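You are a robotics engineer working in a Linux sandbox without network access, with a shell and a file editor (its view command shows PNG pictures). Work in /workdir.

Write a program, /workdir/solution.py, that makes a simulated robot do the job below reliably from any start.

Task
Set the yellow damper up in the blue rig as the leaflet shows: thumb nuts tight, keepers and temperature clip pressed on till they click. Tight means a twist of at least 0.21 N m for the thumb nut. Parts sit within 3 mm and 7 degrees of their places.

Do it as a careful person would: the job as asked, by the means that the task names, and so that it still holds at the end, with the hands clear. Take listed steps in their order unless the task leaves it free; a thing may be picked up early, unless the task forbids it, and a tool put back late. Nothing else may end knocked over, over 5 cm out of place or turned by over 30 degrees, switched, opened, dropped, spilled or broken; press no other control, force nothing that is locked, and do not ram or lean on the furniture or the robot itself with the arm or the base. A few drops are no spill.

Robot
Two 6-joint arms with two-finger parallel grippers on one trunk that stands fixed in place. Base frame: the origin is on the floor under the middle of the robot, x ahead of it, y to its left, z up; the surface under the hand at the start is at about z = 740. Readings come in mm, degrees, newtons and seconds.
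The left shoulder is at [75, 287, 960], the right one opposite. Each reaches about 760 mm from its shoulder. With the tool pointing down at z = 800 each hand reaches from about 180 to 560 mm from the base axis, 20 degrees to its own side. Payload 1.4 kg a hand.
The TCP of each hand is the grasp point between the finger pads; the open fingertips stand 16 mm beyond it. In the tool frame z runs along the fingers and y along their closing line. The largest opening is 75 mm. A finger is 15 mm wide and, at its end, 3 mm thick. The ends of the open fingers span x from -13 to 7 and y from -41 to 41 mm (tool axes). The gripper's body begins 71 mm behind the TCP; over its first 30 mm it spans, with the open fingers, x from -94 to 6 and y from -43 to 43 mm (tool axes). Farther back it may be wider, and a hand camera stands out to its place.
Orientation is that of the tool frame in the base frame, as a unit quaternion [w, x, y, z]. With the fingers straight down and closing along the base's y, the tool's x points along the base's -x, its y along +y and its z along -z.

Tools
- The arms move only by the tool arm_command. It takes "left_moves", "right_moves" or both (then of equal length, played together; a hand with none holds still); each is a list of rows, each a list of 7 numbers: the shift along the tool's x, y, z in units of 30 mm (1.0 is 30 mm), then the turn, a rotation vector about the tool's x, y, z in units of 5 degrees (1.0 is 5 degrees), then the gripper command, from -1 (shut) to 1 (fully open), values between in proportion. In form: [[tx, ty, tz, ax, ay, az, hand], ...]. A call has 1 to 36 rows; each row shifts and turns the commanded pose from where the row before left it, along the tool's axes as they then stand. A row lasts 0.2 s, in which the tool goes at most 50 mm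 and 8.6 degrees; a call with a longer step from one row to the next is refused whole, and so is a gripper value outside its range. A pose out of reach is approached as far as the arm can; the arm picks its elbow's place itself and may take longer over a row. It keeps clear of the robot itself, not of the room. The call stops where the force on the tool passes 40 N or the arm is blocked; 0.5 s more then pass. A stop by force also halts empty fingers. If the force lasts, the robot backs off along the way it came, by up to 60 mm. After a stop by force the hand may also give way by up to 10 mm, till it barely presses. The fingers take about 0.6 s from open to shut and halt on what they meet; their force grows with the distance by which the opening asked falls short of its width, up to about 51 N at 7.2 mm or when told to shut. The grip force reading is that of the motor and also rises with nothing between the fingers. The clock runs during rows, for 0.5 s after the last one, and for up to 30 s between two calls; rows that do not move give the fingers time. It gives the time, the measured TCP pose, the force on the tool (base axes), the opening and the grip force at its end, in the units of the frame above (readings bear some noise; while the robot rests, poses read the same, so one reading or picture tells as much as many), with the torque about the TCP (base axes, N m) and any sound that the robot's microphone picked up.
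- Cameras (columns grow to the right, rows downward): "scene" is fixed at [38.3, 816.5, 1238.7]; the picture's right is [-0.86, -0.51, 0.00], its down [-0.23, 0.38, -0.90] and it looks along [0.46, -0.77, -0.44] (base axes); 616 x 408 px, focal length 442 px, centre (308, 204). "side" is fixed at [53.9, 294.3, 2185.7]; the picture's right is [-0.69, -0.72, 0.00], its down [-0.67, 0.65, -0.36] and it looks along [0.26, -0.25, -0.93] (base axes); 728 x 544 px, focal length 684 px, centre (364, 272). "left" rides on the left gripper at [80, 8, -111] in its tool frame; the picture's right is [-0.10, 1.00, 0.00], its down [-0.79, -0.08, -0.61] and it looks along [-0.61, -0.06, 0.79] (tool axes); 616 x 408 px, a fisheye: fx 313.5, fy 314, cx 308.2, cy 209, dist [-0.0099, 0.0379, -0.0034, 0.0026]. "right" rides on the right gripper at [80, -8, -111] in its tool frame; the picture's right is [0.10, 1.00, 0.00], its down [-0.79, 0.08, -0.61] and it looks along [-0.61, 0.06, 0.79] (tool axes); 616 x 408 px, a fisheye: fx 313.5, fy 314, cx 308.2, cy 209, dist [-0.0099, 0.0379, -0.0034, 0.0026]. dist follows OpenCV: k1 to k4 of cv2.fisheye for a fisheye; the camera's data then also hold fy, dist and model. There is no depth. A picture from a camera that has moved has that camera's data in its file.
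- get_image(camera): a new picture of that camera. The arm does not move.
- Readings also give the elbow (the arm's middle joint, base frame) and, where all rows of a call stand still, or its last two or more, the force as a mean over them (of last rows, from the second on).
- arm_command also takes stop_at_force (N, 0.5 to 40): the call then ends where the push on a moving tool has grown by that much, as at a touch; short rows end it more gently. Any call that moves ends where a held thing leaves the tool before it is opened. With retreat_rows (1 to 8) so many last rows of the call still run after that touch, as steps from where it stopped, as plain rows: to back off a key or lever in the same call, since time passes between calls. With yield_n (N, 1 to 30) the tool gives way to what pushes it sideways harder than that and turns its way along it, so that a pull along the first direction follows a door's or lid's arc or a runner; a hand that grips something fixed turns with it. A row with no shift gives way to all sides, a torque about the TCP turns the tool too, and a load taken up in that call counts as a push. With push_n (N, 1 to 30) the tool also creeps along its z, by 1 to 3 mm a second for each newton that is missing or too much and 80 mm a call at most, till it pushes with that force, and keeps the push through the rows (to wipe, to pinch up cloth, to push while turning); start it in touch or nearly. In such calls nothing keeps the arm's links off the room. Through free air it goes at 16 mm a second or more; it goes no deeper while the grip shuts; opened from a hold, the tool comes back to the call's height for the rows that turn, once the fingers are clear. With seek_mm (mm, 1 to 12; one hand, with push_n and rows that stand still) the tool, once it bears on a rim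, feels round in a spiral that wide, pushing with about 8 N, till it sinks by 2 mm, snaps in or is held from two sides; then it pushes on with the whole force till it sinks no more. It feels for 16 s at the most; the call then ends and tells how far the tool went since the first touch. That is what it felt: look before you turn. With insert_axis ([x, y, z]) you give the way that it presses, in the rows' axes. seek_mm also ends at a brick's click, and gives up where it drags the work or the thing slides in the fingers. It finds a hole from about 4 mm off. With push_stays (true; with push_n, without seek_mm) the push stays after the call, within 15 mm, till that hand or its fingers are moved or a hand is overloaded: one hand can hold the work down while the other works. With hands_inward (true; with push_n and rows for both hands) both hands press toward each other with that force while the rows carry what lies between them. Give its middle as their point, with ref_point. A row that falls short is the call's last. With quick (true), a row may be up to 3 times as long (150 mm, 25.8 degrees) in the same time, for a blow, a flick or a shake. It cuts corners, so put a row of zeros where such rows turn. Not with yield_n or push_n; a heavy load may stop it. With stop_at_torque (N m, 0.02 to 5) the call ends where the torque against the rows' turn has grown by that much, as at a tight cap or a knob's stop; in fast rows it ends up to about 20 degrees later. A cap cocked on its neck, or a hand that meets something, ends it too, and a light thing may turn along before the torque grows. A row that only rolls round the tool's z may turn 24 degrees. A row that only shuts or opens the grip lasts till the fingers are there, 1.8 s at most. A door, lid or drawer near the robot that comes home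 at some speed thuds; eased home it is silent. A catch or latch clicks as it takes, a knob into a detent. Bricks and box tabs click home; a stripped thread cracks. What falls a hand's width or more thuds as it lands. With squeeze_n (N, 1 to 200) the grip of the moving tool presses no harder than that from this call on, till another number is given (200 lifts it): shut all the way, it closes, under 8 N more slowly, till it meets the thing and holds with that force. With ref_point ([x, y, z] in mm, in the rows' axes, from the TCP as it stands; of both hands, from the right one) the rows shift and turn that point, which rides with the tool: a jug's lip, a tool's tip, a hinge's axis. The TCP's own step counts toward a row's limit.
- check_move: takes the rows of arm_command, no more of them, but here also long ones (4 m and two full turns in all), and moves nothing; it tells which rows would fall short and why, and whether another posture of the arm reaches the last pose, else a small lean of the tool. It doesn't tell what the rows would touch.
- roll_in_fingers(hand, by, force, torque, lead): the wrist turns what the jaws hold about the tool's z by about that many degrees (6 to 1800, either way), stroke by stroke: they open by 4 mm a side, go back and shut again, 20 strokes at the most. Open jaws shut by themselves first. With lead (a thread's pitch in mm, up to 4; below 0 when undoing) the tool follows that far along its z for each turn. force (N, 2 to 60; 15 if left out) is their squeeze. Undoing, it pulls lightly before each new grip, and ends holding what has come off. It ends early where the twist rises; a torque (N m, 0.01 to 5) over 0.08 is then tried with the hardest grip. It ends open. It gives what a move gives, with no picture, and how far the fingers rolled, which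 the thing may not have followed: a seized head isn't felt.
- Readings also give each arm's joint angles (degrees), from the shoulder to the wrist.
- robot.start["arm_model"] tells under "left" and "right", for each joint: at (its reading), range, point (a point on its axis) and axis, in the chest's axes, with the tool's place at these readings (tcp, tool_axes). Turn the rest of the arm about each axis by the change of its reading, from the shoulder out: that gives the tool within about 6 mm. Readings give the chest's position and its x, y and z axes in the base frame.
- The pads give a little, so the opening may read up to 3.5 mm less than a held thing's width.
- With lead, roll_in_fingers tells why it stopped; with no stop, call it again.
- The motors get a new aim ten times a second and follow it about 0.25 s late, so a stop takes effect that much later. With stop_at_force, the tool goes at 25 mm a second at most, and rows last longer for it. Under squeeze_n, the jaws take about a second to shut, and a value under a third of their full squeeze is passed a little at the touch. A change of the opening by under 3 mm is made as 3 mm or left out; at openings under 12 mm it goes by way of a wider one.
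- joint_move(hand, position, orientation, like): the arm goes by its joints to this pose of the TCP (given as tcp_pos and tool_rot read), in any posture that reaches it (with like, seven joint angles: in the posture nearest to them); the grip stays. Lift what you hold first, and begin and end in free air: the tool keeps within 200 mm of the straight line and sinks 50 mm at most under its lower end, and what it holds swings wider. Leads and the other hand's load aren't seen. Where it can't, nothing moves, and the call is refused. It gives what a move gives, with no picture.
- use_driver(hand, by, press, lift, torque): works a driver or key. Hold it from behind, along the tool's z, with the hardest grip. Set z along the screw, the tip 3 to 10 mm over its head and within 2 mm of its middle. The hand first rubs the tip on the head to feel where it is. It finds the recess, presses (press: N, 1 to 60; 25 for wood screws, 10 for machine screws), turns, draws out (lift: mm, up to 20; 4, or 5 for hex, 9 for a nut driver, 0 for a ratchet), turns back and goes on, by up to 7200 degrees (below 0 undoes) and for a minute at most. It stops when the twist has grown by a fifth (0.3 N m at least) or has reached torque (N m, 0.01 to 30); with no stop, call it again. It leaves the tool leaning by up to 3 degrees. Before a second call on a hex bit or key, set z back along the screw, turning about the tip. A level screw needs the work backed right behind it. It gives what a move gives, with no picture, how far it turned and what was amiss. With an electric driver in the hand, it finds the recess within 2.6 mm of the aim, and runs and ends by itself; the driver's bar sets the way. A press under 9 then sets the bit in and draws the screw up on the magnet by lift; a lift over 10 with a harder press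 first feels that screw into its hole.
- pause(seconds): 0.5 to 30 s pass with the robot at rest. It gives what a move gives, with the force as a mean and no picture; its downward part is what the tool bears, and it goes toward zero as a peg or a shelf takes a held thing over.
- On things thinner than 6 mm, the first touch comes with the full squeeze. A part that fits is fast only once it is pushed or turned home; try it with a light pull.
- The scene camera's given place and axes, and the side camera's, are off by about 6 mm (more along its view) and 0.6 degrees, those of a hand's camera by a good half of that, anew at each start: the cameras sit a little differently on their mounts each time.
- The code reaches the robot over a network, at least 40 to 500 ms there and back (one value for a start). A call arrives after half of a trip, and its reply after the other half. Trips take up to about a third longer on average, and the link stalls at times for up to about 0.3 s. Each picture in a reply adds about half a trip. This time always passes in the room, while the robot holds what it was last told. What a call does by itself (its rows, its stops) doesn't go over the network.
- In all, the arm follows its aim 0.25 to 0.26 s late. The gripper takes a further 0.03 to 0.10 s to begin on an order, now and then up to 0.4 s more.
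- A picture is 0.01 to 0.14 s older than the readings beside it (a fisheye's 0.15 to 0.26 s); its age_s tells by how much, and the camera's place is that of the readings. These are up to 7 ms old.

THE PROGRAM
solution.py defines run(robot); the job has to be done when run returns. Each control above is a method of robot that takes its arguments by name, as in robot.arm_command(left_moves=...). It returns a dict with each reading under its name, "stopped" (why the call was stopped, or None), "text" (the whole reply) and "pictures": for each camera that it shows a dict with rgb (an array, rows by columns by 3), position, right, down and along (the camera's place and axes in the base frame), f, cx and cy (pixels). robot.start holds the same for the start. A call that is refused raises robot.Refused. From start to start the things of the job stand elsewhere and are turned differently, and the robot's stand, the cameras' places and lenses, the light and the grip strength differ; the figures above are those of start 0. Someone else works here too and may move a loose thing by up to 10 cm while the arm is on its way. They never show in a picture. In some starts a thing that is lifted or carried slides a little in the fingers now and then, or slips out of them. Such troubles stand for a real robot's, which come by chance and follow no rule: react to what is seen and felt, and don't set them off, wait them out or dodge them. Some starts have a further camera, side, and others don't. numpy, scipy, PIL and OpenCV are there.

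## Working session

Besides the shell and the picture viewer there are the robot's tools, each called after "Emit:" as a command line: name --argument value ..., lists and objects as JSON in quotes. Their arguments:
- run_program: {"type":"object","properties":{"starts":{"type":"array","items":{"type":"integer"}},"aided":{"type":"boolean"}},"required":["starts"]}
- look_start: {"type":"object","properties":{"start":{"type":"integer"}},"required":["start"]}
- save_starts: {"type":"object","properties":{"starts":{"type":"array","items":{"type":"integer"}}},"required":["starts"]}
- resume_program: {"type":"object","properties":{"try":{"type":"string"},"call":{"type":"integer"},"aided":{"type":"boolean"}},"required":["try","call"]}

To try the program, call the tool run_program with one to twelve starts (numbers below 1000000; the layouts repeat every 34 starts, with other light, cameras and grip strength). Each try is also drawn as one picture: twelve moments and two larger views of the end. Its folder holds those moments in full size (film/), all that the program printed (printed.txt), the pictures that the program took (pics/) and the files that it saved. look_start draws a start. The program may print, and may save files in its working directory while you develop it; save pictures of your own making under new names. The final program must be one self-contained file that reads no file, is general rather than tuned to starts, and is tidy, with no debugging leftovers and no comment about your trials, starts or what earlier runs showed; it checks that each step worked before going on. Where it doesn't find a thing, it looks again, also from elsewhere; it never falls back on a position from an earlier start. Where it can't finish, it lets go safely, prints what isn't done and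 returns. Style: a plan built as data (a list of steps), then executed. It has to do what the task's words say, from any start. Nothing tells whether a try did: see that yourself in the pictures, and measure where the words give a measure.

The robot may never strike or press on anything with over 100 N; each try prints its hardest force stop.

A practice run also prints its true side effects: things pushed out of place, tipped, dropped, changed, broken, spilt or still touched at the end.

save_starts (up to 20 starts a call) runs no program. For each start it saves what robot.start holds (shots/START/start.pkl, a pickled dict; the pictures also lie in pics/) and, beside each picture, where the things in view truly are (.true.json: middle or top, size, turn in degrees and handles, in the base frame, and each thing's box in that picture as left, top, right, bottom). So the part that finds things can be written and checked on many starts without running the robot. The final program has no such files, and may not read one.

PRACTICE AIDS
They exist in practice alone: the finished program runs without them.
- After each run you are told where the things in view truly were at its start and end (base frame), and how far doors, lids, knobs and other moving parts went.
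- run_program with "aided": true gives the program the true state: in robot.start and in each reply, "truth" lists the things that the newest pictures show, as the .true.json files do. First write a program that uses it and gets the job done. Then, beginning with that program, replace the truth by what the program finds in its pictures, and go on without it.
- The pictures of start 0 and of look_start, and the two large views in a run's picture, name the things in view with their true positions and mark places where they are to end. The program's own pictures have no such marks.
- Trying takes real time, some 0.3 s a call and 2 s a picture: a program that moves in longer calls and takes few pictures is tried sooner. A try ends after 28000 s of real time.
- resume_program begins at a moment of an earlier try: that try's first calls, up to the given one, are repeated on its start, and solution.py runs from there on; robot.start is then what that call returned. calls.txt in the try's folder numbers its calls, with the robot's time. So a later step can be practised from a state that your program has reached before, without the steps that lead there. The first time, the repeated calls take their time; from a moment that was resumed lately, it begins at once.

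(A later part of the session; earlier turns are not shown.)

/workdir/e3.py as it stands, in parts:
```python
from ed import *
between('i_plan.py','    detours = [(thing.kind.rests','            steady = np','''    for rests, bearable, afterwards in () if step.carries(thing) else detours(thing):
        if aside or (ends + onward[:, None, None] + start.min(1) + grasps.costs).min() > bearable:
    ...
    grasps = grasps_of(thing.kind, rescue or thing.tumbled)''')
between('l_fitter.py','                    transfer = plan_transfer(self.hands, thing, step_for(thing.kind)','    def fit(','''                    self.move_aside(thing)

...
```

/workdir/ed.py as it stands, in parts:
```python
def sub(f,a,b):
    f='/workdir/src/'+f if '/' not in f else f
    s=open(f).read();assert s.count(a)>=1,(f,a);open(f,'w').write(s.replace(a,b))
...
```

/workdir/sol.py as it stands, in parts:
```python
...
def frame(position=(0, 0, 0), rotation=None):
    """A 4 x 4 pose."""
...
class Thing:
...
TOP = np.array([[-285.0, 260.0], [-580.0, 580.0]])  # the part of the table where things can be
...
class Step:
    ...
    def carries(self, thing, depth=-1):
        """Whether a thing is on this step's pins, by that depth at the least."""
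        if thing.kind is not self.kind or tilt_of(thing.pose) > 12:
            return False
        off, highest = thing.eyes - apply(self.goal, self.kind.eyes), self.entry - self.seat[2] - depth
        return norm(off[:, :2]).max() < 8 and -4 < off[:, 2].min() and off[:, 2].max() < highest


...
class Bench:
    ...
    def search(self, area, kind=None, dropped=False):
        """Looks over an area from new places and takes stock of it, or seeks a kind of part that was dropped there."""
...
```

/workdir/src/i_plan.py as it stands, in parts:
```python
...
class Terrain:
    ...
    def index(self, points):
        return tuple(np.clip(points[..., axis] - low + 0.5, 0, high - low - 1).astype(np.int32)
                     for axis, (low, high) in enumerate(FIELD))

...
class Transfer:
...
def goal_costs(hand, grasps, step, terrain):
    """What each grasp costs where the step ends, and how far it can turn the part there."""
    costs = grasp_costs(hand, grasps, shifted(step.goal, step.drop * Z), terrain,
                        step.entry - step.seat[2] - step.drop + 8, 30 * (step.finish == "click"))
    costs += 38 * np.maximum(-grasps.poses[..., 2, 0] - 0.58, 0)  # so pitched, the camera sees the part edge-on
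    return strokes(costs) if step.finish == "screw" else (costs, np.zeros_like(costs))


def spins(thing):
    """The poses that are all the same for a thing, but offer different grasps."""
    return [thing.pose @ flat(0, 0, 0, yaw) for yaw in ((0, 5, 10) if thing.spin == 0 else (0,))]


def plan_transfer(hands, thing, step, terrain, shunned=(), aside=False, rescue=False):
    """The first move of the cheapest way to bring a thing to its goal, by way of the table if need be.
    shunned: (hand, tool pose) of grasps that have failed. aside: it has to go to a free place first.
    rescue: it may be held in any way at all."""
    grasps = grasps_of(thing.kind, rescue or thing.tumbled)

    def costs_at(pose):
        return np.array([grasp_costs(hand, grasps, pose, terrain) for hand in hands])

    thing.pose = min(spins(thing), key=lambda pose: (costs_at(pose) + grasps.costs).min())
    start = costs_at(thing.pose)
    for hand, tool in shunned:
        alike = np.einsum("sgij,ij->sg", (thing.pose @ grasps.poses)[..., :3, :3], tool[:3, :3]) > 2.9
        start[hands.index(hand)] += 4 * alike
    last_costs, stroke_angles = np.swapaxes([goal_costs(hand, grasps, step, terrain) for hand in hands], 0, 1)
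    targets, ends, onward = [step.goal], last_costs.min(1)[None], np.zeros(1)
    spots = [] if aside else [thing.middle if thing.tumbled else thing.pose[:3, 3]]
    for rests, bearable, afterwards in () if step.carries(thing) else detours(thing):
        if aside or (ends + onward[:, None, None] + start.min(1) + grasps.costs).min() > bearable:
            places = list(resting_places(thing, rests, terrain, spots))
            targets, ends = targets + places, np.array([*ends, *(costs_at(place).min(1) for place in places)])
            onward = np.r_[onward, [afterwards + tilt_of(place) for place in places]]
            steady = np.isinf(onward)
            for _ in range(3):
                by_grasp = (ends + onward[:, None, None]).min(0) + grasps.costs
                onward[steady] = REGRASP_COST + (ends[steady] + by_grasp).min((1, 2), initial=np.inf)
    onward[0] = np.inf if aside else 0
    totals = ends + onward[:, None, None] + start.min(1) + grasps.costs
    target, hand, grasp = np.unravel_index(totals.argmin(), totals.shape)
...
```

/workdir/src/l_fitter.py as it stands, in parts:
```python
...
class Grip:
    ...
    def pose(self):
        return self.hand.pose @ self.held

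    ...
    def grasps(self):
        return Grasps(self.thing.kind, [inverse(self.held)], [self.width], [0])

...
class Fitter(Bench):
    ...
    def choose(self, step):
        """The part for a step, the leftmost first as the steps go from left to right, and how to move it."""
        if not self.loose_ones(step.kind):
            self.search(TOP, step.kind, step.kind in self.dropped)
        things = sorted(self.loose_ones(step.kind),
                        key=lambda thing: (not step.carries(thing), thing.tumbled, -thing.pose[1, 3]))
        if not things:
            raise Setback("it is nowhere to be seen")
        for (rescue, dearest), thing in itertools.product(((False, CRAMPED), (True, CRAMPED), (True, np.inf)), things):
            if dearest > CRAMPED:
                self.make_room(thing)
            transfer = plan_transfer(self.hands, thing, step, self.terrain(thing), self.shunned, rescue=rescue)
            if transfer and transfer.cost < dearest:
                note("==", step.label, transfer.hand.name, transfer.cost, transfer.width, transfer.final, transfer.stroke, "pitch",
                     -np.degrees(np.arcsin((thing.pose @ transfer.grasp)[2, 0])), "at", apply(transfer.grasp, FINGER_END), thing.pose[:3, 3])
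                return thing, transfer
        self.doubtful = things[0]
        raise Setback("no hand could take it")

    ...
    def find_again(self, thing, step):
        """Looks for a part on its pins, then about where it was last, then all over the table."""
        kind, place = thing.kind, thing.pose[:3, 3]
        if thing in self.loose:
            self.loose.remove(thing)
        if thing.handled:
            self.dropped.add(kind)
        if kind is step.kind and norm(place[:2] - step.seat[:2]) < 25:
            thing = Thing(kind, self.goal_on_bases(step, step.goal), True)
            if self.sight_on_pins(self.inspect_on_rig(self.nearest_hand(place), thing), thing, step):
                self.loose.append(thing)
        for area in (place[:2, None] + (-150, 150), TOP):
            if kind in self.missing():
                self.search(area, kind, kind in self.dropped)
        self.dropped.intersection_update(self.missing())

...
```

```bash
cd /workdir && cat src/b_arm.py
```

```text
# ---------------------------------------------------------------- arm kinematics

SIDES = {"left": 1.0, "right": -1.0}
LOWEST = np.array([-148.0, -88.0, 13.8, -88.0, 2.0, -118.0])
HIGHEST = np.array([173.0, 118.0, 175.0, 88.0, 178.0, 118.0])
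BENT = 32.0  # the elbow angle below which the arm is hard to steer
UPPER_ARM, FOREARM, FOREARM_BEND, WRIST_LINK = 264.0, np.hypot(245, 60), np.arctan2(60, 245), 74.0
WRIST_IN_TOOL = np.array([-44.0, 0.0, -166.3])


def dot(first, second):
    return (first * second).sum(-1, keepdims=True)


def shoulder(side):
    return np.array([60.0, 300.0 * side, 960.0])


def skeleton(side, joints):
    """For joint angles (..., 6): the tool's poses, a point on each joint's axis, and those axes."""
    q1, q2, q3, q4, q5, q6 = np.moveaxis(np.radians(joints)[..., None], -2, 0)
    out = X * np.cos(q1) - side * Y * np.sin(q1)
    across = np.cross(Z, out)

    def raised(angle):
        return out * np.sin(angle) + Z * np.cos(angle)

    base = shoulder(side) + 20 * out
    elbow = base + UPPER_ARM * raised(q2)
    cuff = elbow + FOREARM * raised(q2 + q3 - FOREARM_BEND)
    link, back = raised(q2 + q3 + q4), raised(q2 + q3 + q4 + np.pi / 2)
    wrist = cuff + WRIST_LINK * link
    z = link * np.sin(q5) - side * across * np.cos(q5)
    x = back * np.cos(q6) - side * np.cross(z, back) * np.sin(q6)
    poses = np.zeros(x.shape[:-1] + (4, 4))
    poses[..., :3, :] = np.stack([x, np.cross(z, x), z, wrist - WRIST_IN_TOOL[0] * x - WRIST_IN_TOOL[2] * z], -1)
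    poses[..., 3, 3] = 1
    return (poses, np.stack([base - 20 * out, base, elbow, cuff, wrist, wrist], -2),
            np.stack([0 * out - side * Z, across, across, across, -side * back, -side * z], -2))


def forward(side, joints):
    return skeleton(side, joints)[0]


def backward(side, poses):
    """Joint angles for tool poses (..., 4, 4). Out of reach, the elbow comes out overstretched."""
    x, z = poses[..., :3, 0], poses[..., :3, 2]
    reach = poses[..., :3, 3] + WRIST_IN_TOOL[0] * x + WRIST_IN_TOOL[2] * z - shoulder(side)
    radius = norm(reach[..., :2])[..., None]
    out = reach * (1, 1, 0) / radius
    pitch = np.arctan2(dot(z, out), z[..., 2:]) % (2 * np.pi)
    q5 = np.arccos(np.clip(-side * dot(z, np.cross(Z, out)), -1, 1))
    far, high = radius - 20 - WRIST_LINK * np.sin(pitch), reach[..., 2:] - WRIST_LINK * np.cos(pitch)
    cosine = (far ** 2 + high ** 2 - UPPER_ARM ** 2 - FOREARM ** 2) / (2 * UPPER_ARM * FOREARM)
    bend = np.arccos(np.clip(cosine, -1, 1)) - np.maximum(cosine - 1, 0)
    q2 = np.arctan2(far, high) - np.arctan2(FOREARM * np.sin(bend), UPPER_ARM + FOREARM * np.cos(bend))
    q3 = bend + FOREARM_BEND
    back = out * np.cos(pitch) - Z * np.sin(pitch)
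    q6 = -side * np.arctan2(dot(np.cross(back, x), z), dot(back, x))
    q1 = -side * np.arctan2(out[..., 1:2], out[..., :1])
    return np.degrees(np.concatenate([q1, q2, q3, pitch - q2 - q3, q5, q6], -1))


def slack(joints):
    """Degrees to the nearest joint limit, or to where the upper arm leans on the chest."""
    room = np.minimum(joints - LOWEST, HIGHEST - joints)
    room[..., 1] = np.minimum(room[..., 1], joints[..., 1] + 22)
    room[..., 2] = np.minimum((joints[..., 2] - 18) / 2, HIGHEST[2] - joints[..., 2])
    return room.min(-1)


def trunk_gap(poses):
    """How far tool poses in the base frame are from where the arm refuses to go."""
    balls = np.array([(73, 0, -127, 13), (-22, 0, -35, 42), (-30, 0, -84, 58)])
    centres = poses[..., ::2, :3] @ balls[:, :3].T + poses[..., ::2, 3:] - ((172,), (871,))
    return (np.linalg.norm(np.maximum(centres, 0), axis=-2) - balls[:, 3]).min(-1)


def jacobian(side, joints, point):
    """How a point of the tool shifts (mm) and turns (degrees) for a degree of each joint."""
    pose, points, axes = skeleton(side, joints)
    return np.c_[np.radians(np.cross(axes, apply(pose, point) - points)), axes].T


def gravity_torques(side, joints):
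    """About what each joint bears of the arm's own weight (N m)."""
    poses, points, axes = skeleton(side, joints)
    centres = [(points[..., j, :] + points[..., j + 1, :]) / 2 for j in (1, 2, 3)]
    centres += [points[..., 4, :] + along * poses[..., :3, 2] for along in (20, 80)]
    torques = np.zeros(np.shape(joints))
    for last, (mass, centre) in enumerate(zip((1.4, 1.0, 0.45, 0.4, 0.7), centres), 2):
        moments = np.cross(centre[..., None, :] - points, -9.81e-3 * mass * Z)
        torques[..., :last] += dot(moments, axes)[..., :last, 0]
    return torques


def pointing(yaw=0.0, pitch=0.0):
    """Tool rotation: fingers down, then swung by pitch toward the heading yaw."""
    return turn(Z, yaw) @ turn(Y, -pitch) @ np.diag([-1.0, 1.0, -1.0])


def heading(side, position):
    """The direction from the shoulder to a place."""
    offset = np.asarray(position)[:2] - shoulder(side)[:2]
    return np.degrees(np.arctan2(offset[1], offset[0]))
```

```bash
cd /workdir && cat > e18.py <<'E'
from ed import *
sub('i_plan.py','''    thing.pose = min(spins(thing), key=lambda pose: (costs_at(pose) + grasps.costs).min())
    start = costs_at(thing.pose)
''','''    last_costs, stroke_angles = np.swapaxes([goal_costs(hand, grasps, step, terrain) for hand in hands], 0, 1)
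    if step.finish == "screw" and step.carries(thing):
        thing.pose, start = frame(thing.pose[:3, 3]), last_costs  # it is gripped where its strokes begin
    else:
        thing.pose = min(spins(thing), key=lambda pose: (costs_at(pose) + grasps.costs).min())
        start = costs_at(thing.pose)
''')
sub('i_plan.py','''        start[hands.index(hand)] += 4 * alike
    last_costs, stroke_angles = np.swapaxes([goal_costs(hand, grasps, step, terrain) for hand in hands], 0, 1)
''','''        start[hands.index(hand)] += 4 * alike
''')
sub('l_fitter.py','''            self.search(TOP, step.kind, step.kind in self.dropped)
''','''            self.find_again(Thing(step.kind, step.goal), step)
''')
sub('l_fitter.py','step.seat[:2]) < 25:','step.seat[:2]) < 60:')
E
python e18.py; ./build.sh; cat fv.py bm.py t_f3.py t_why.py; for s in 104 108 110 112; do echo == $s; cat runs/048_start$s/printed.txt | uniq -c; done
```

```text
from bm import *
def moves(d):
    f=open('runs/'+d+'/moves.pkl','rb');R_=[]
    try:
        while 1: R_.append(pickle.load(f))
    except EOFError: pass
    return R_
def pics(b,d,n0,n1):
    M=moves(d);out=[];st=pickle.load(open('runs/'+d+'/sv.pkl','rb'))[-1];mount={}
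    for h in b.hands:
        mount[h.name]=inverse(forward(h.side,np.delete(st[h.name+'_joint angles'],2)))@given_camera_pose(st['pictures'][h.name])
    for f in sorted(glob.glob('runs/'+d+'/pics/*.png'),key=lambda f:int(os.path.basename(f).split('_')[0])):
        n,name=os.path.basename(f)[:-4].split('_');n=int(n)
        if not n0-250<=n<=n1+250 or name not in('left','right'): continue
        h=next(h for h in b.hands if h.name==name);j=json.load(open(f[:-4]+'.json'));C=given_camera_pose(j)
        MM=[m for m in M if m['hand']==name and abs(m['n']-n)<300]
        P=forward(h.side,np.array([m['q1'] for m in MM]))@mount[name]
        e=norm(P[:,:3,3]-C[:3,3])+100*norm(P[:,:3,2]-C[:3,2])+np.abs([m['n']-n for m in MM])/300;m=MM[e.argmin()]
        if not n0<=m['n']<=n1 or e.min()>8: continue
        p=dict(rgb=cv2.imread(f)[...,::-1],**{k:j[k] for k in('f','fy','cx','cy','dist')})
        links=np.clip(m['q0'],m['q1']-PLAY,m['q1']+PLAY)
        v=View(p,h.pose_at(links)@h.mount);v.hand,v.links,v.n,v.file=h,links,m['n'],n;h.width=m['w'];h.hide_fingers(v);out.append(v)
    return out
def crop(v,point,bodies=(),half=60,k=3):
    c=v.project(np.array(point,float)).astype(int);x0,y0=np.clip(c-half,0,(616-2*half,408-2*half))
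    im=draw(v,bodies,k) if len(bodies) else cv2.resize(v.rgb[...,::-1].copy(),None,fx=k,fy=k,interpolation=cv2.INTER_CUBIC)
    im=im[y0*k:(y0+2*half)*k,x0*k:(x0+2*half)*k].copy();cv2.putText(im,str(v.n),(5,20),0,.7,(0,255,255),2);return im
import os,sys,glob,json
os.environ['OMP_NUM_THREADS']='1'
from dev import *
import dev
class R: start={};Refused=Exception
MID={'load cell':(0,31,35.5),'crosshead':(0,-12.5,35.5),'damper':(0,0,18),'spacer':(0,0,6),'bush':(0,0,13.5),'washer':(0,0,1.5),'weight':(0,0,7),'sensor':(0,0,8),'saddle':(0,0,22.5),'thumb nut':(0,0,8),'keeper':(0,0,7.5)}
sol.note=lambda *a:None
def rest(path):
    cwd=os.getcwd();path=os.path.abspath(path);os.chdir('/tmp');b=restore(R,path);os.chdir(cwd);return b
def load(d):
    b=rest(d+'/c0.pkl');sv=pickle.load(open(d+'/sv.pkl','rb'));st=sv[-1];views=[]
    for r in sv[:-1]:
        h=next(h for h in b.hands if h.name==r['hand']);p=dict(st['pictures'][h.name]);p['rgb']=cv2.imdecode(r['png'],1)
        v=View(p,h.pose_at(r['links'])@h.mount);v.hand,v.links=h,r['links'];h.width=75;h.hide_fingers(v);views.append(v)
    return b,views
def truth(s):
    T={}
    for f in glob.glob(f'/workdir/shots/{s%34}/pics/*.true.json'):
        for t in json.load(open(f))['things']: T[(t['name'],tuple(t['centre']))]=t
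    return list(T.values())
def start_of(d): return int(d.rstrip('/').split('start')[-1])
def origin(b):
    o=-np.mean([apply(h.base,shoulder(h.side))[:2]-shoulder(h.side)[:2] for h in b.hands],0)
    return np.round((o-(15,27.8))/50)*50+(15,27.8)
def errors(b,s):
    o=np.r_[origin(b),740];out=[]
    for t in truth(s):
        k=next(k for k,n in TRUE.items() if n==t['name']);c=[x for x in b.loose if x.kind.name==k]
        if not c: out.append((k,999,0));continue
        x=min(c,key=lambda x:norm(apply(x.pose,MID[k])+o-t['centre']))
        out.append((k,norm((apply(x.pose,MID[k])+o-t['centre'])),wrap(yaw_of(x.pose)-t['yaw']-90,360/x.kind.symmetry)*(x.kind.symmetry<5)))
    return out
def mosaic(views,area=((-300,400),(-600,600)),z=5,cell=1.0):
    P=cells(np.array(area),z,cell);acc=np.zeros(P.shape);W=np.zeros(P.shape[:2])
    for v in views:
        px=v.project(P);t=v.pose[:3,3]-P;w=(300**2*t[...,2]/norm(t)**3)**6*sample(v.free,px,cv2.INTER_NEAREST)
        acc+=sample(v.rgb,px)*w[...,None];W+=w
    return (acc/(W[...,None]+1e-30)).astype(np.uint8)[...,::-1].copy()
def overlay(b,views,area=((-300,400),(-600,600)),cell=1.0):
    im=mosaic(views,area,5,cell)
    for t in b.loose+b.placed:
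        for p in apply(t.pose,t.kind.shape.points[::2]):
            cv2.circle(im,(int((p[1]-area[1][0])/cell),int((p[0]-area[0][0])/cell)),0,(255,0,255))
    return im[::-1,::-1].copy()
def draw(v,bodies,k=2,col=(255,0,255),im=None):
    if im is None: im=cv2.resize(v.rgb[...,::-1].copy(),None,fx=k,fy=k,interpolation=cv2.INTER_CUBIC)
    for u in v.project(v.visible_edges(bodies)[0]): cv2.circle(im,tuple(((u+.5)*k*16-8).astype(int)),10,col,-1,cv2.LINE_AA,4)
    return im
def grid(ims,cols,out='/workdir/v/a.png'):
    ims=list(ims)
    while len(ims)%cols: ims.append(ims[0]*0)
    cv2.imwrite(out,np.vstack([np.hstack(ims[i:i+cols]) for i in range(0,len(ims),cols)]))
def report(b,d):
    e=errors(b,start_of(d))
    print(d,origin(b),'missing',[k.name for k in b.missing()],'bad',[(k,round(x,1),round(y)) for k,x,y in e if x>2.5 or abs(y)>2],'leaflet',[(t.pose[:2,3].round(),round(yaw_of(t.pose))) for t in b.loose if t.kind is LEAFLET],flush=True)
if __name__=='__main__':
    for d in sorted(sum([glob.glob('runs/'+a) for a in sys.argv[2:]],[]),key=start_of):
        if sys.argv[1]=='saved': b=rest(d+'/c0.pkl')
        else: b,views=load(d);b.loose=[];b.take_stock(views,TOP)
        report(b,d)
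from fv import *
def pr(*a):
    if a[0] in('made out',) or a[0]=='candidate' and len(sys.argv)>2: print('  ',*a)
sol.note=pr
CASES=(('047_start107',1,CROSSHEAD,128,160,(371,-306,782)),('047_start111',3,SPACER,209,242,(411,-223,754)),('047_start111',3,SPACER,242,330,(411,-223,754)),('047_start108',7,WASHER,500,527,(635,317,749)),
('045_start39',7,WASHER,438,470,(436,313,749)),('045_start45',8,WASHER,616,650,(558,216,741)),('045_start62',15,SADDLE,976,1100,(621,64,760)),('045_start43',4,DAMPER,237,274,(356,-28,758)))
for i,(d,c,kind,n0,n1,P) in enumerate(CASES):
    if len(sys.argv)>1 and str(i) not in sys.argv[1]: continue
    b=rest('runs/%s/c%d.pkl'%(d,c));o=np.r_[origin(b),740];V=pics(b,d,n0,n1);P=np.array(P)-o
    t=max(b.loose_ones(kind),key=lambda t:t.pose[1,3]);b.loose.remove(t)
    spots = [(0, -30, 19), (0, 30, 19), *cells([(-24, 25), (-54, 55)], 8.0, 12).reshape(-1, 3)]
    perches=[stand.pose @ flat(*spot) for stand in b.loose_ones(STAND) for spot in spots if kind is WASHER]
    area=np.clip(P[:2,None]+(-130,170),TOP[:,:1],TOP[:,1:]);t0=time.process_time()
    g=Seeker(V,area,b.bodies()).fallen(kind,perches,0.18)
    print(d,P,len(V),[(x.middle.round(),round(tilt_of(x.pose))) for x in g[:6]],'%.0fs'%(time.process_time()-t0));t0=time.process_time()
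    V=[v for v in V if v.sees(P[None])[0]];V.sort(key=lambda v:norm(v.pose[:3,3]-P));V=[b.set_right(v) for v in V[:3]]
    x=b.make_out(V,min(g,key=lambda t:norm(t.middle-P)) if i!=3 else Thing(kind,flat(67.6,193.6,0)),perches)
    print('  ->',x and (apply(x.pose,MID[kind.name]),tilt_of(x.pose)),'%.0fs'%(time.process_time()-t0))
    cv2.imwrite('v/f3_%d.png'%i,np.hstack([crop(v,P,[x.body] if x else [],60,2) for v in V]))
    if x:
        step=next(s for s in STEPS if s.kind is kind);b.loose.append(x);t0=time.process_time();p=plan_transfer(b.hands,x,step,b.terrain(x),rescue=True)
        print('  plan',p and (p.cost,p.final,p.hand.name,p.target[:3,3],tilt_of(p.target),apply(p.grasp,FINGER_END)),'%.0fs'%(time.process_time()-t0))
from bm import *
def why(b,th,terrain,n=6):
    g=grasps_of(th.kind,False);rows=[]
    for hand in b.hands:
        T=(th.pose@g.poses).reshape(-1,4,4);W=np.tile(g.widths,len(g.poses));P=g.poses.reshape(-1,4,4)
        k=(T[:,2,2]<-.2)&(np.abs(T[:,2,1])<.45);T,W,P=T[k],W[k],P[k]
        q=hand.joints_for(T);room=np.minimum(q-LOWEST,HIGHEST-q);room[:,1]=q[:,1]+22;room[:,2]=np.minimum(q[:,2]-14,175-q[:,2])
        k=(room.min(1)>1);T,W,q,P=T[k],W[k],q[k],P[k];room=room[k]
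        if not len(T): continue
        H=carried(T,HOUSING);F=carried(T,finger_points(W));tg=trunk_gap(forward(hand.side,q))
        hh=[terrain.headroom(H,r) for r in(11,6,3)];fh=terrain.headroom(F,0);ar=arm_room(hand,q,terrain)
        for i in range(len(T)):
            rows.append((min((q[i,2]-16)/2,room[i].min()*3,hh[1][i],fh[i]*4,ar[i],tg[i]),hand.name[0],'J3 %.0f room %.0f pitch %.0f yaw %.0f house %.0f %.0f %.0f fing %.1f arm %.0f trunk %.0f at %s'%(q[i,2],room[i].min(),-np.degrees(np.arcsin(T[i,2,0]))*-1,np.degrees(np.arctan2(-T[i,0,1],T[i,1,1])),hh[0][i],hh[1][i],hh[2][i],fh[i],ar[i],tg[i],apply(P[i],FINGER_END).round())))
    rows.sort(key=lambda r:-r[0])
    for r in rows[:n]: print('   %.1f'%r[0],*r[1:])
if __name__=='__main__':
  for d,xy in (('038_start2',(88,-176)),('040_start12',(124,230)),('040_start19',(70,100)),('039_start15',(101,142)),('039_start25',(93,-130)),('039_start21',(-245,0))):
    b=rest('runs/'+d+'/c0.pkl');th=min(b.loose,key=lambda t:norm(t.pose[:2,3]-xy));print(d,th.kind.name,th.pose[:3,3],origin(b));why(b,th,b.terrain(th))
== 104
      1 damper on both pins: forced drop
      1 washer on the crosshead pin: forced drop
      1 thumb nut tight on the crosshead pin: stopped (right hand): the held thing left the tool; the commanded pose is now the measured one
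      1 keeper on the left stud: forced drop
      8 keeper on the right stud: it is nowhere to be seen
      2 keeper on the right stud: no hand could take it
      1 FAILED 13
== 108
      1 washer on the load cell pin: forced drop
      5 washer on the crosshead pin: it is nowhere to be seen
      1 washer on the crosshead pin: the fingers didn't shut on it as they should
      1 thumb nut tight on the crosshead pin: forced drop
      1 thumb nut tight on the crosshead pin: no hand could take it
      8 thumb nut tight on the crosshead pin: it is nowhere to be seen
      1 FAILED 10
      1 keeper on the left stud: it isn't where it was
      1 temperature clip on the green band: forced drop
      1 temperature clip on the green band: it has slid too far in the fingers
== 110
      1 bush in the eye on the crosshead pin: forced drop
      1 bush in the eye on the crosshead pin: it had to be tipped over
      1 thumb nut tight on the load cell pin: forced drop
      1 sensor on its studs: forced drop
      1 sensor on its studs: no hand could take it
      1 sensor on its studs: it isn't where it was
      2 sensor on its studs: no hand could take it
      1 sensor on its studs: the fingers didn't shut on it as they should
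      4 sensor on its studs: no hand could take it
      1 FAILED 11
== 112
      1 load cell on its pad: forced drop
      1 load cell on its pad: no hand could take it
      1 load cell on its pad: it isn't where it was
      1 load cell on its pad: no hand could take it
      1 load cell on its pad: it isn't where it was
      1 load cell on its pad: no hand could take it
      1 load cell on its pad: the fingers didn't shut on it as they should
      3 load cell on its pad: no hand could take it
      1 FAILED 0
```

```bash
cd /workdir && cat src/d_models.py src/e_view.py
```

```text
# ---------------------------------------------------------------- the rig and the hand

TABLE = 740.0
PLATE = np.array([[-88.0, 58.0], [-243.0, 247.4]])
PLATE_TOP = 14.0
FULL_OPENING = 75.0
FINGER_END = np.array([-1.0, 0.0, 9.5])  # the middle of the fingers' ends
FINGER_CORNERS = ((-7, 0, 17), (5, 0, 17))


def rig_shape():
    """The rig; x = 0 is the damper's axis and z = 0 the table."""
    rig = Shape(2.5).box(*PLATE, (2, 12), "top foot")
    rig.box(PLATE[0] + (2, -2), PLATE[1] + (2, -2), (0, PLATE_TOP), "")
    rig.box((-22.2, 22.2), (126.2, 230.4), (12, 18.4), "top")
    rig.box((-31.4, 31.4), (-150.2, -81.7), (12, 18.3), "top")
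    rig.box((-75.3, -31), (-118.1, -97.7), (12, 18.3), "")
    rig.path([(-33, -118.1, 18.4), (-75.3, -118.1, 18.4), (-75.3, -97.7, 18.4), (-33, -97.7, 18.4)])
    rig.box((-28, 28), (-243, -163), (12, 61.5), "")
    rig.rectangle((-40.1, -27.6), (156.8, 217.3), 14.3).rectangle((-15.3, 15.3), (-233.1, -172.5), 62.4)
    rig.spacing = 1.2
    for x, y in itertools.product((-75.9, 46.3), (-230.9, 235.2)):
        rig.circle((x, y, 16.6), 4.1)
    for dowel in ((0, 214), (0, 188), (17, -131), (-17, -131)):
        rig.cylinder(dowel, 3.9, (20, 41.6))
    for post in ((34, 27), (-34, 27)):
        rig.cylinder(post, 3.8, (18, 100.6), "top").cylinder(post, 8.1, (12, 18), "top")
    for stud in ((-66, 92), (-66, -108)):
        rig.cylinder(stud, 6.9, (12, 33), "top").cylinder(stud, 2.9, (33, 50.3))
    return rig


def finger_outlines():
    """The open fingers' outlines as their camera sees them, in the tool frame."""
    fingers = Shape(1.5)
    for side in (-1, 1):
        for outline in ([(-7.2, 0.5, 14), (-14.7, 0.5, 7), (-42.2, 0.5, -35)],
                        [(6, 3.7, 11), (7.6, 6.8, -13.5), (7.4, 20.2, -45)]):
            fingers.path([(x, side * (FULL_OPENING / 2 + y), z) for x, y, z in outline])
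    fingers.spacing = 0.25
    for side in (-1, 1):
        fingers.line((4, side * 38.0, 18.7), (4, side * 40.0, 18.7))
    return fingers


def finger_pieces(opening):
    """Corners of the convex pieces of the fingers and of their rack, in the tool frame."""
    levels = [(17, -8, 6, 3.5), (-13.5, -28, 8, 7), (-62, -60, 10, 27)]  # z, back, front, thickness
    pieces = [np.array([(x, side * (opening / 2 + y), z) for z, back, front, thickness in pair
                        for x in (back, front) for y in (0, thickness)])
              for pair in zip(levels, levels[1:]) for side in (-1, 1)]
    return pieces + [np.array(list(itertools.product((-60, 10), (y, y + 25), (-56, -100))), float)
                     for y in np.arange(-62.5, 60, 25)]


def finger_skin():
    """Points on the inner and outer faces of the finger on the +y side, as if the grip were shut."""
    inner, outer = [], []
    for z in (17, 12, 7, 1, -5, -11, -18, -25, -32, -40, -48, -56, -64):
        back, front, thickness = (np.interp(-z, (-17, 13.5, 62), ends)
                                  for ends in ((-8, -44, -96), (6, 8, 10), (3.3, 8, 27)))
        for x in np.linspace(back, front, int((front - back) / (5 if z > -5 else 8)) + 2):
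            inner += [(x, 0, z)] * (z > -20)
            outer.append((x, thickness, z))
    return np.array(inner), np.array(outer)


RIG = rig_shape()
INNER_FACE, OUTER_FACE = finger_skin()
PEDESTAL = Shape().box((150, 165), (-700, 700), (TABLE, 865), "top")  # the robot's, in the base frame
GRIPPER_BODY = Shape().box((-96, 10), (-45, 45), (-110, -56), "").box((-60, 10), (-62, 62), (-100, -60), "")
CAMERA_BODY = Shape().box((-13, 13), (-21, 21), (-24, 8), "")
HOUSING = np.vstack([GRIPPER_BODY.skin(16), apply(frame((80, 0, -111), turn(Y, -38)), CAMERA_BODY.skin(14)),
                     np.linspace((10, 0, -125), (80, 0, -120), 6),
                     Shape().cylinder((-44, 0), 36, (-200, -110), "").skin(24)])


# ---------------------------------------------------------------- pictures and edge fitting

TONES = np.array([[0.25, 1, 0.5], [0.5, -1, 0.5], [0.25, 0, -1]], np.float32)  # light, red, yellow


def given_camera_pose(picture):
    axes = np.array([picture["right"], picture["down"], picture["along"]], float).T
    return frame(picture["position"], Rotation.from_matrix(axes).as_matrix())


def sample(image, pixels, how=cv2.INTER_LINEAR):
    return cv2.remap(image, pixels.astype(np.float32), None, how)


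class View:
    """A picture of a hand camera; pose is the camera's (x right, y down, z along)."""

    def __init__(self, picture, pose):
        self.pose = pose
        self.rgb = np.ascontiguousarray(picture["rgb"], np.uint8)
        self.focal = np.array([picture["f"], picture.get("fy", picture["f"])])
        self.centre = np.array([picture["cx"], picture["cy"]])
        self.lens = np.r_[np.asarray(picture["dist"], float)[::-1], 1.0]
        self.free = np.zeros(self.rgb.shape[:2], np.uint8)
        self.free[4:-4, 4:-4] = 1
        self.hand = self.links = self.labels = None

    def project(self, points):
        local = (points - self.pose[:3, 3]) @ self.pose[:3, :3]
        radius = np.maximum(norm(local[..., :2]), 1e-9)
        angle = np.arctan2(radius, local[..., 2])
        bent = angle * np.polyval(self.lens, np.minimum(angle, 1.5) ** 2)
        return self.centre + self.focal * local[..., :2] * (bent / radius)[..., None]

    def rays(self, pixels):
        """The pixels' directions in the camera's axes."""
        offset = (np.asarray(pixels, float) - self.centre) / self.focal
        bent = np.maximum(norm(offset), 1e-9)
        angle = bent
        for _ in range(8):
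            angle = bent / np.polyval(self.lens, angle ** 2)
        return np.concatenate([offset * (np.sin(angle) / bent)[..., None], np.cos(angle)[..., None]], -1)

    def blank_out(self, points, margin):
        """Marks what the points' hull covers as not showing the scene."""
        hull = cv2.convexHull(self.project(points).round().astype(np.int32))
        cv2.fillPoly(self.free, [hull], 0)
        cv2.polylines(self.free, [hull], True, 0, 2 * margin + 1)

    def sees(self, points):
        return sample(self.free, self.project(points)[None], cv2.INTER_NEAREST)[0] > 0

    def hidden(self, points, bodies, grow):
        """Which of the points lie behind any of bodies = [(shape, pose)], grown by a margin."""
        hidden = np.zeros(len(points), bool)
        for shape, pose in bodies:
            back = inverse(pose)
            hidden[~hidden] = shape.hides(apply(back, self.pose[:3, 3]), apply(back, points[~hidden]), grow)
        return hidden

    def unhidden(self, points, bodies):
        """Those of the points that are in the picture and not behind the bodies."""
        points = points[self.sees(points)]
        return points[~self.hidden(points, bodies, -0.25)]

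    def visible_edges(self, bodies, others=(), behind=None):
        """Edge points and tangents of bodies that nothing hides. behind: only those that this body would hide."""
        eye = self.pose[:3, 3]
        found = [(shape.edges(apply(inverse(pose), eye)), pose) for shape, pose in bodies]
        points = np.vstack([apply(pose, edge[0]) for edge, pose in found])
        tangents = np.vstack([edge[1] @ pose[:3, :3].T for edge, pose in found])
        keep = self.sees(points)
        if behind:
            keep[keep] = self.hidden(points[keep], [behind], -1.2)
        for group, grow in ((bodies, -0.25), (others, 1.5)):
            keep[keep] = ~self.hidden(points[keep], group, grow)
        return points[keep], tangents[keep]

    def edge_profiles(self, points, tangents, reach):
        """For each edge point: its normal's gradient by the point's place, and the contrast
        at half-pixel steps along that normal."""
        pixels = self.project(points)
        slopes = np.stack([(self.project(points + 0.1 * axis) - pixels) / 0.1 for axis in np.eye(3)], -1)
        along = np.einsum("nij,nj->ni", slopes, tangents)
        along /= np.maximum(norm(along), 1e-9)[:, None]
        normals = along[:, ::-1] * (1, -1)
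        steps = np.arange(-2 * reach - 4, 2 * reach + 5) / 2
        places = pixels[:, None] + steps[:, None] * normals[:, None]
        tones = sum(sample(self.rgb, places + side * along[:, None], cv2.INTER_CUBIC) @ TONES
                    for side in (-1.0, 0.0, 1.0)) / 3
        contrast = norm(tones[:, 3:] + tones[:, 2:-1] - tones[:, 1:-2] - tones[:, :-3]) / 2
        contrast = (contrast[:, 1:] + contrast[:, :-1]) / (2 * tones[..., 0].mean(1, keepdims=True) + 60)
        contrast *= sample(self.free, places[:, 2:-2], cv2.INTER_NEAREST)
        return np.einsum("ni,nij->nj", normals, slopes), contrast


def on_level(eye, rays, z):
    """Where rays from eye meet the level z."""
    return eye + rays * ((z - eye[..., 2]) / np.minimum(rays[..., 2], -1e-3))[..., None]


def nearest_edges(contrast, expected, width):
    """For each profile the offset (pixels) of the likeliest edge about expected, and its strength."""
    left, middle, right = contrast[:, :-2], contrast[:, 1:-1], contrast[:, 2:]
    peaks = (middle > left) & (middle >= right) & (left > 0) & (right > 0)
    steps = (np.arange(middle.shape[1]) - middle.shape[1] // 2) / 2
    offsets = steps + (right - left) / np.maximum(2 * middle - left - right, 1e-6) / 4
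    strength = peaks * middle ** 2 / (middle ** 2 + 0.12 ** 2)
    score = strength * np.sqrt(middle) * np.exp(-0.5 * ((steps - expected[:, None]) / width) ** 2)
    best = np.arange(len(score)), score.argmax(1)
    return np.where(peaks[best], offsets[best], 0), strength[best]


def covariance(deviations, pose=frame()):
    """The covariance of a six-part step, from its standard deviations along and about a pose's axes."""
    axes = np.kron(np.eye(2), pose[:3, :3])
    return axes * np.maximum(deviations, 1e-3) ** 2 @ axes.T


@dataclass
class Fit:
    step: np.ndarray         # how the bodies have to be nudged
    information: np.ndarray  # inverse covariance of that step, from the pictures alone
    support: float           # share of the visible edges that the pictures confirm
    count: int               # number of visible edge points


def fit_edges(views, bodies, about, spread, others=(), reaches=(8, 4, 2, 2), behind=None):
    """Moves bodies = [(shape, pose)] as one, about a point, until their edges lie on those in
    the views. spread: standard deviations (or the covariance) of the six-part step."""
    prior = np.linalg.inv(spread if np.ndim(spread) == 2 else covariance(spread))
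    step, fit = np.zeros(6), Fit(np.zeros(6), np.zeros((6, 6)), 0.0, 0)
    for reach in reaches:
        moved = [(shape, nudged(pose, step, about)) for shape, pose in bodies]
        rows, contrasts = [], []
        for view in views:
            points, tangents = view.visible_edges(moved, others, behind)
            if len(points):
                gradient, contrast = view.edge_profiles(points, tangents, reach)
                rows.append(np.c_[gradient, np.radians(np.cross(points - about - step[:3], gradient))])
                contrasts.append(contrast)
        if sum(map(len, rows)) < 8:
            return Fit(step, np.zeros((6, 6)), 0.0, 0)
        rows, contrast, change = np.vstack(rows), np.vstack(contrasts), np.zeros(6)
        for width in np.geomspace(reach, max(reach / 3, 0.8), 4):
            offsets, strength = nearest_edges(contrast, rows @ change, width)
            for _ in range(2):
                miss = offsets - rows @ change
                weights = strength / (1 + (miss / width) ** 2) ** 2
                information = (rows.T * weights) @ rows / max(width, 1.5) ** 2
                pull = (rows.T * weights) @ offsets / max(width, 1.5) ** 2
                change = np.linalg.solve(information + prior, pull - prior @ step)
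        step = difference(nudged(nudged(frame(about), step), change), frame(about))
        support = np.mean(strength / (1 + (offsets - rows @ change) ** 4))
        fit = Fit(step, information, float(support), len(rows))
    return fit
```

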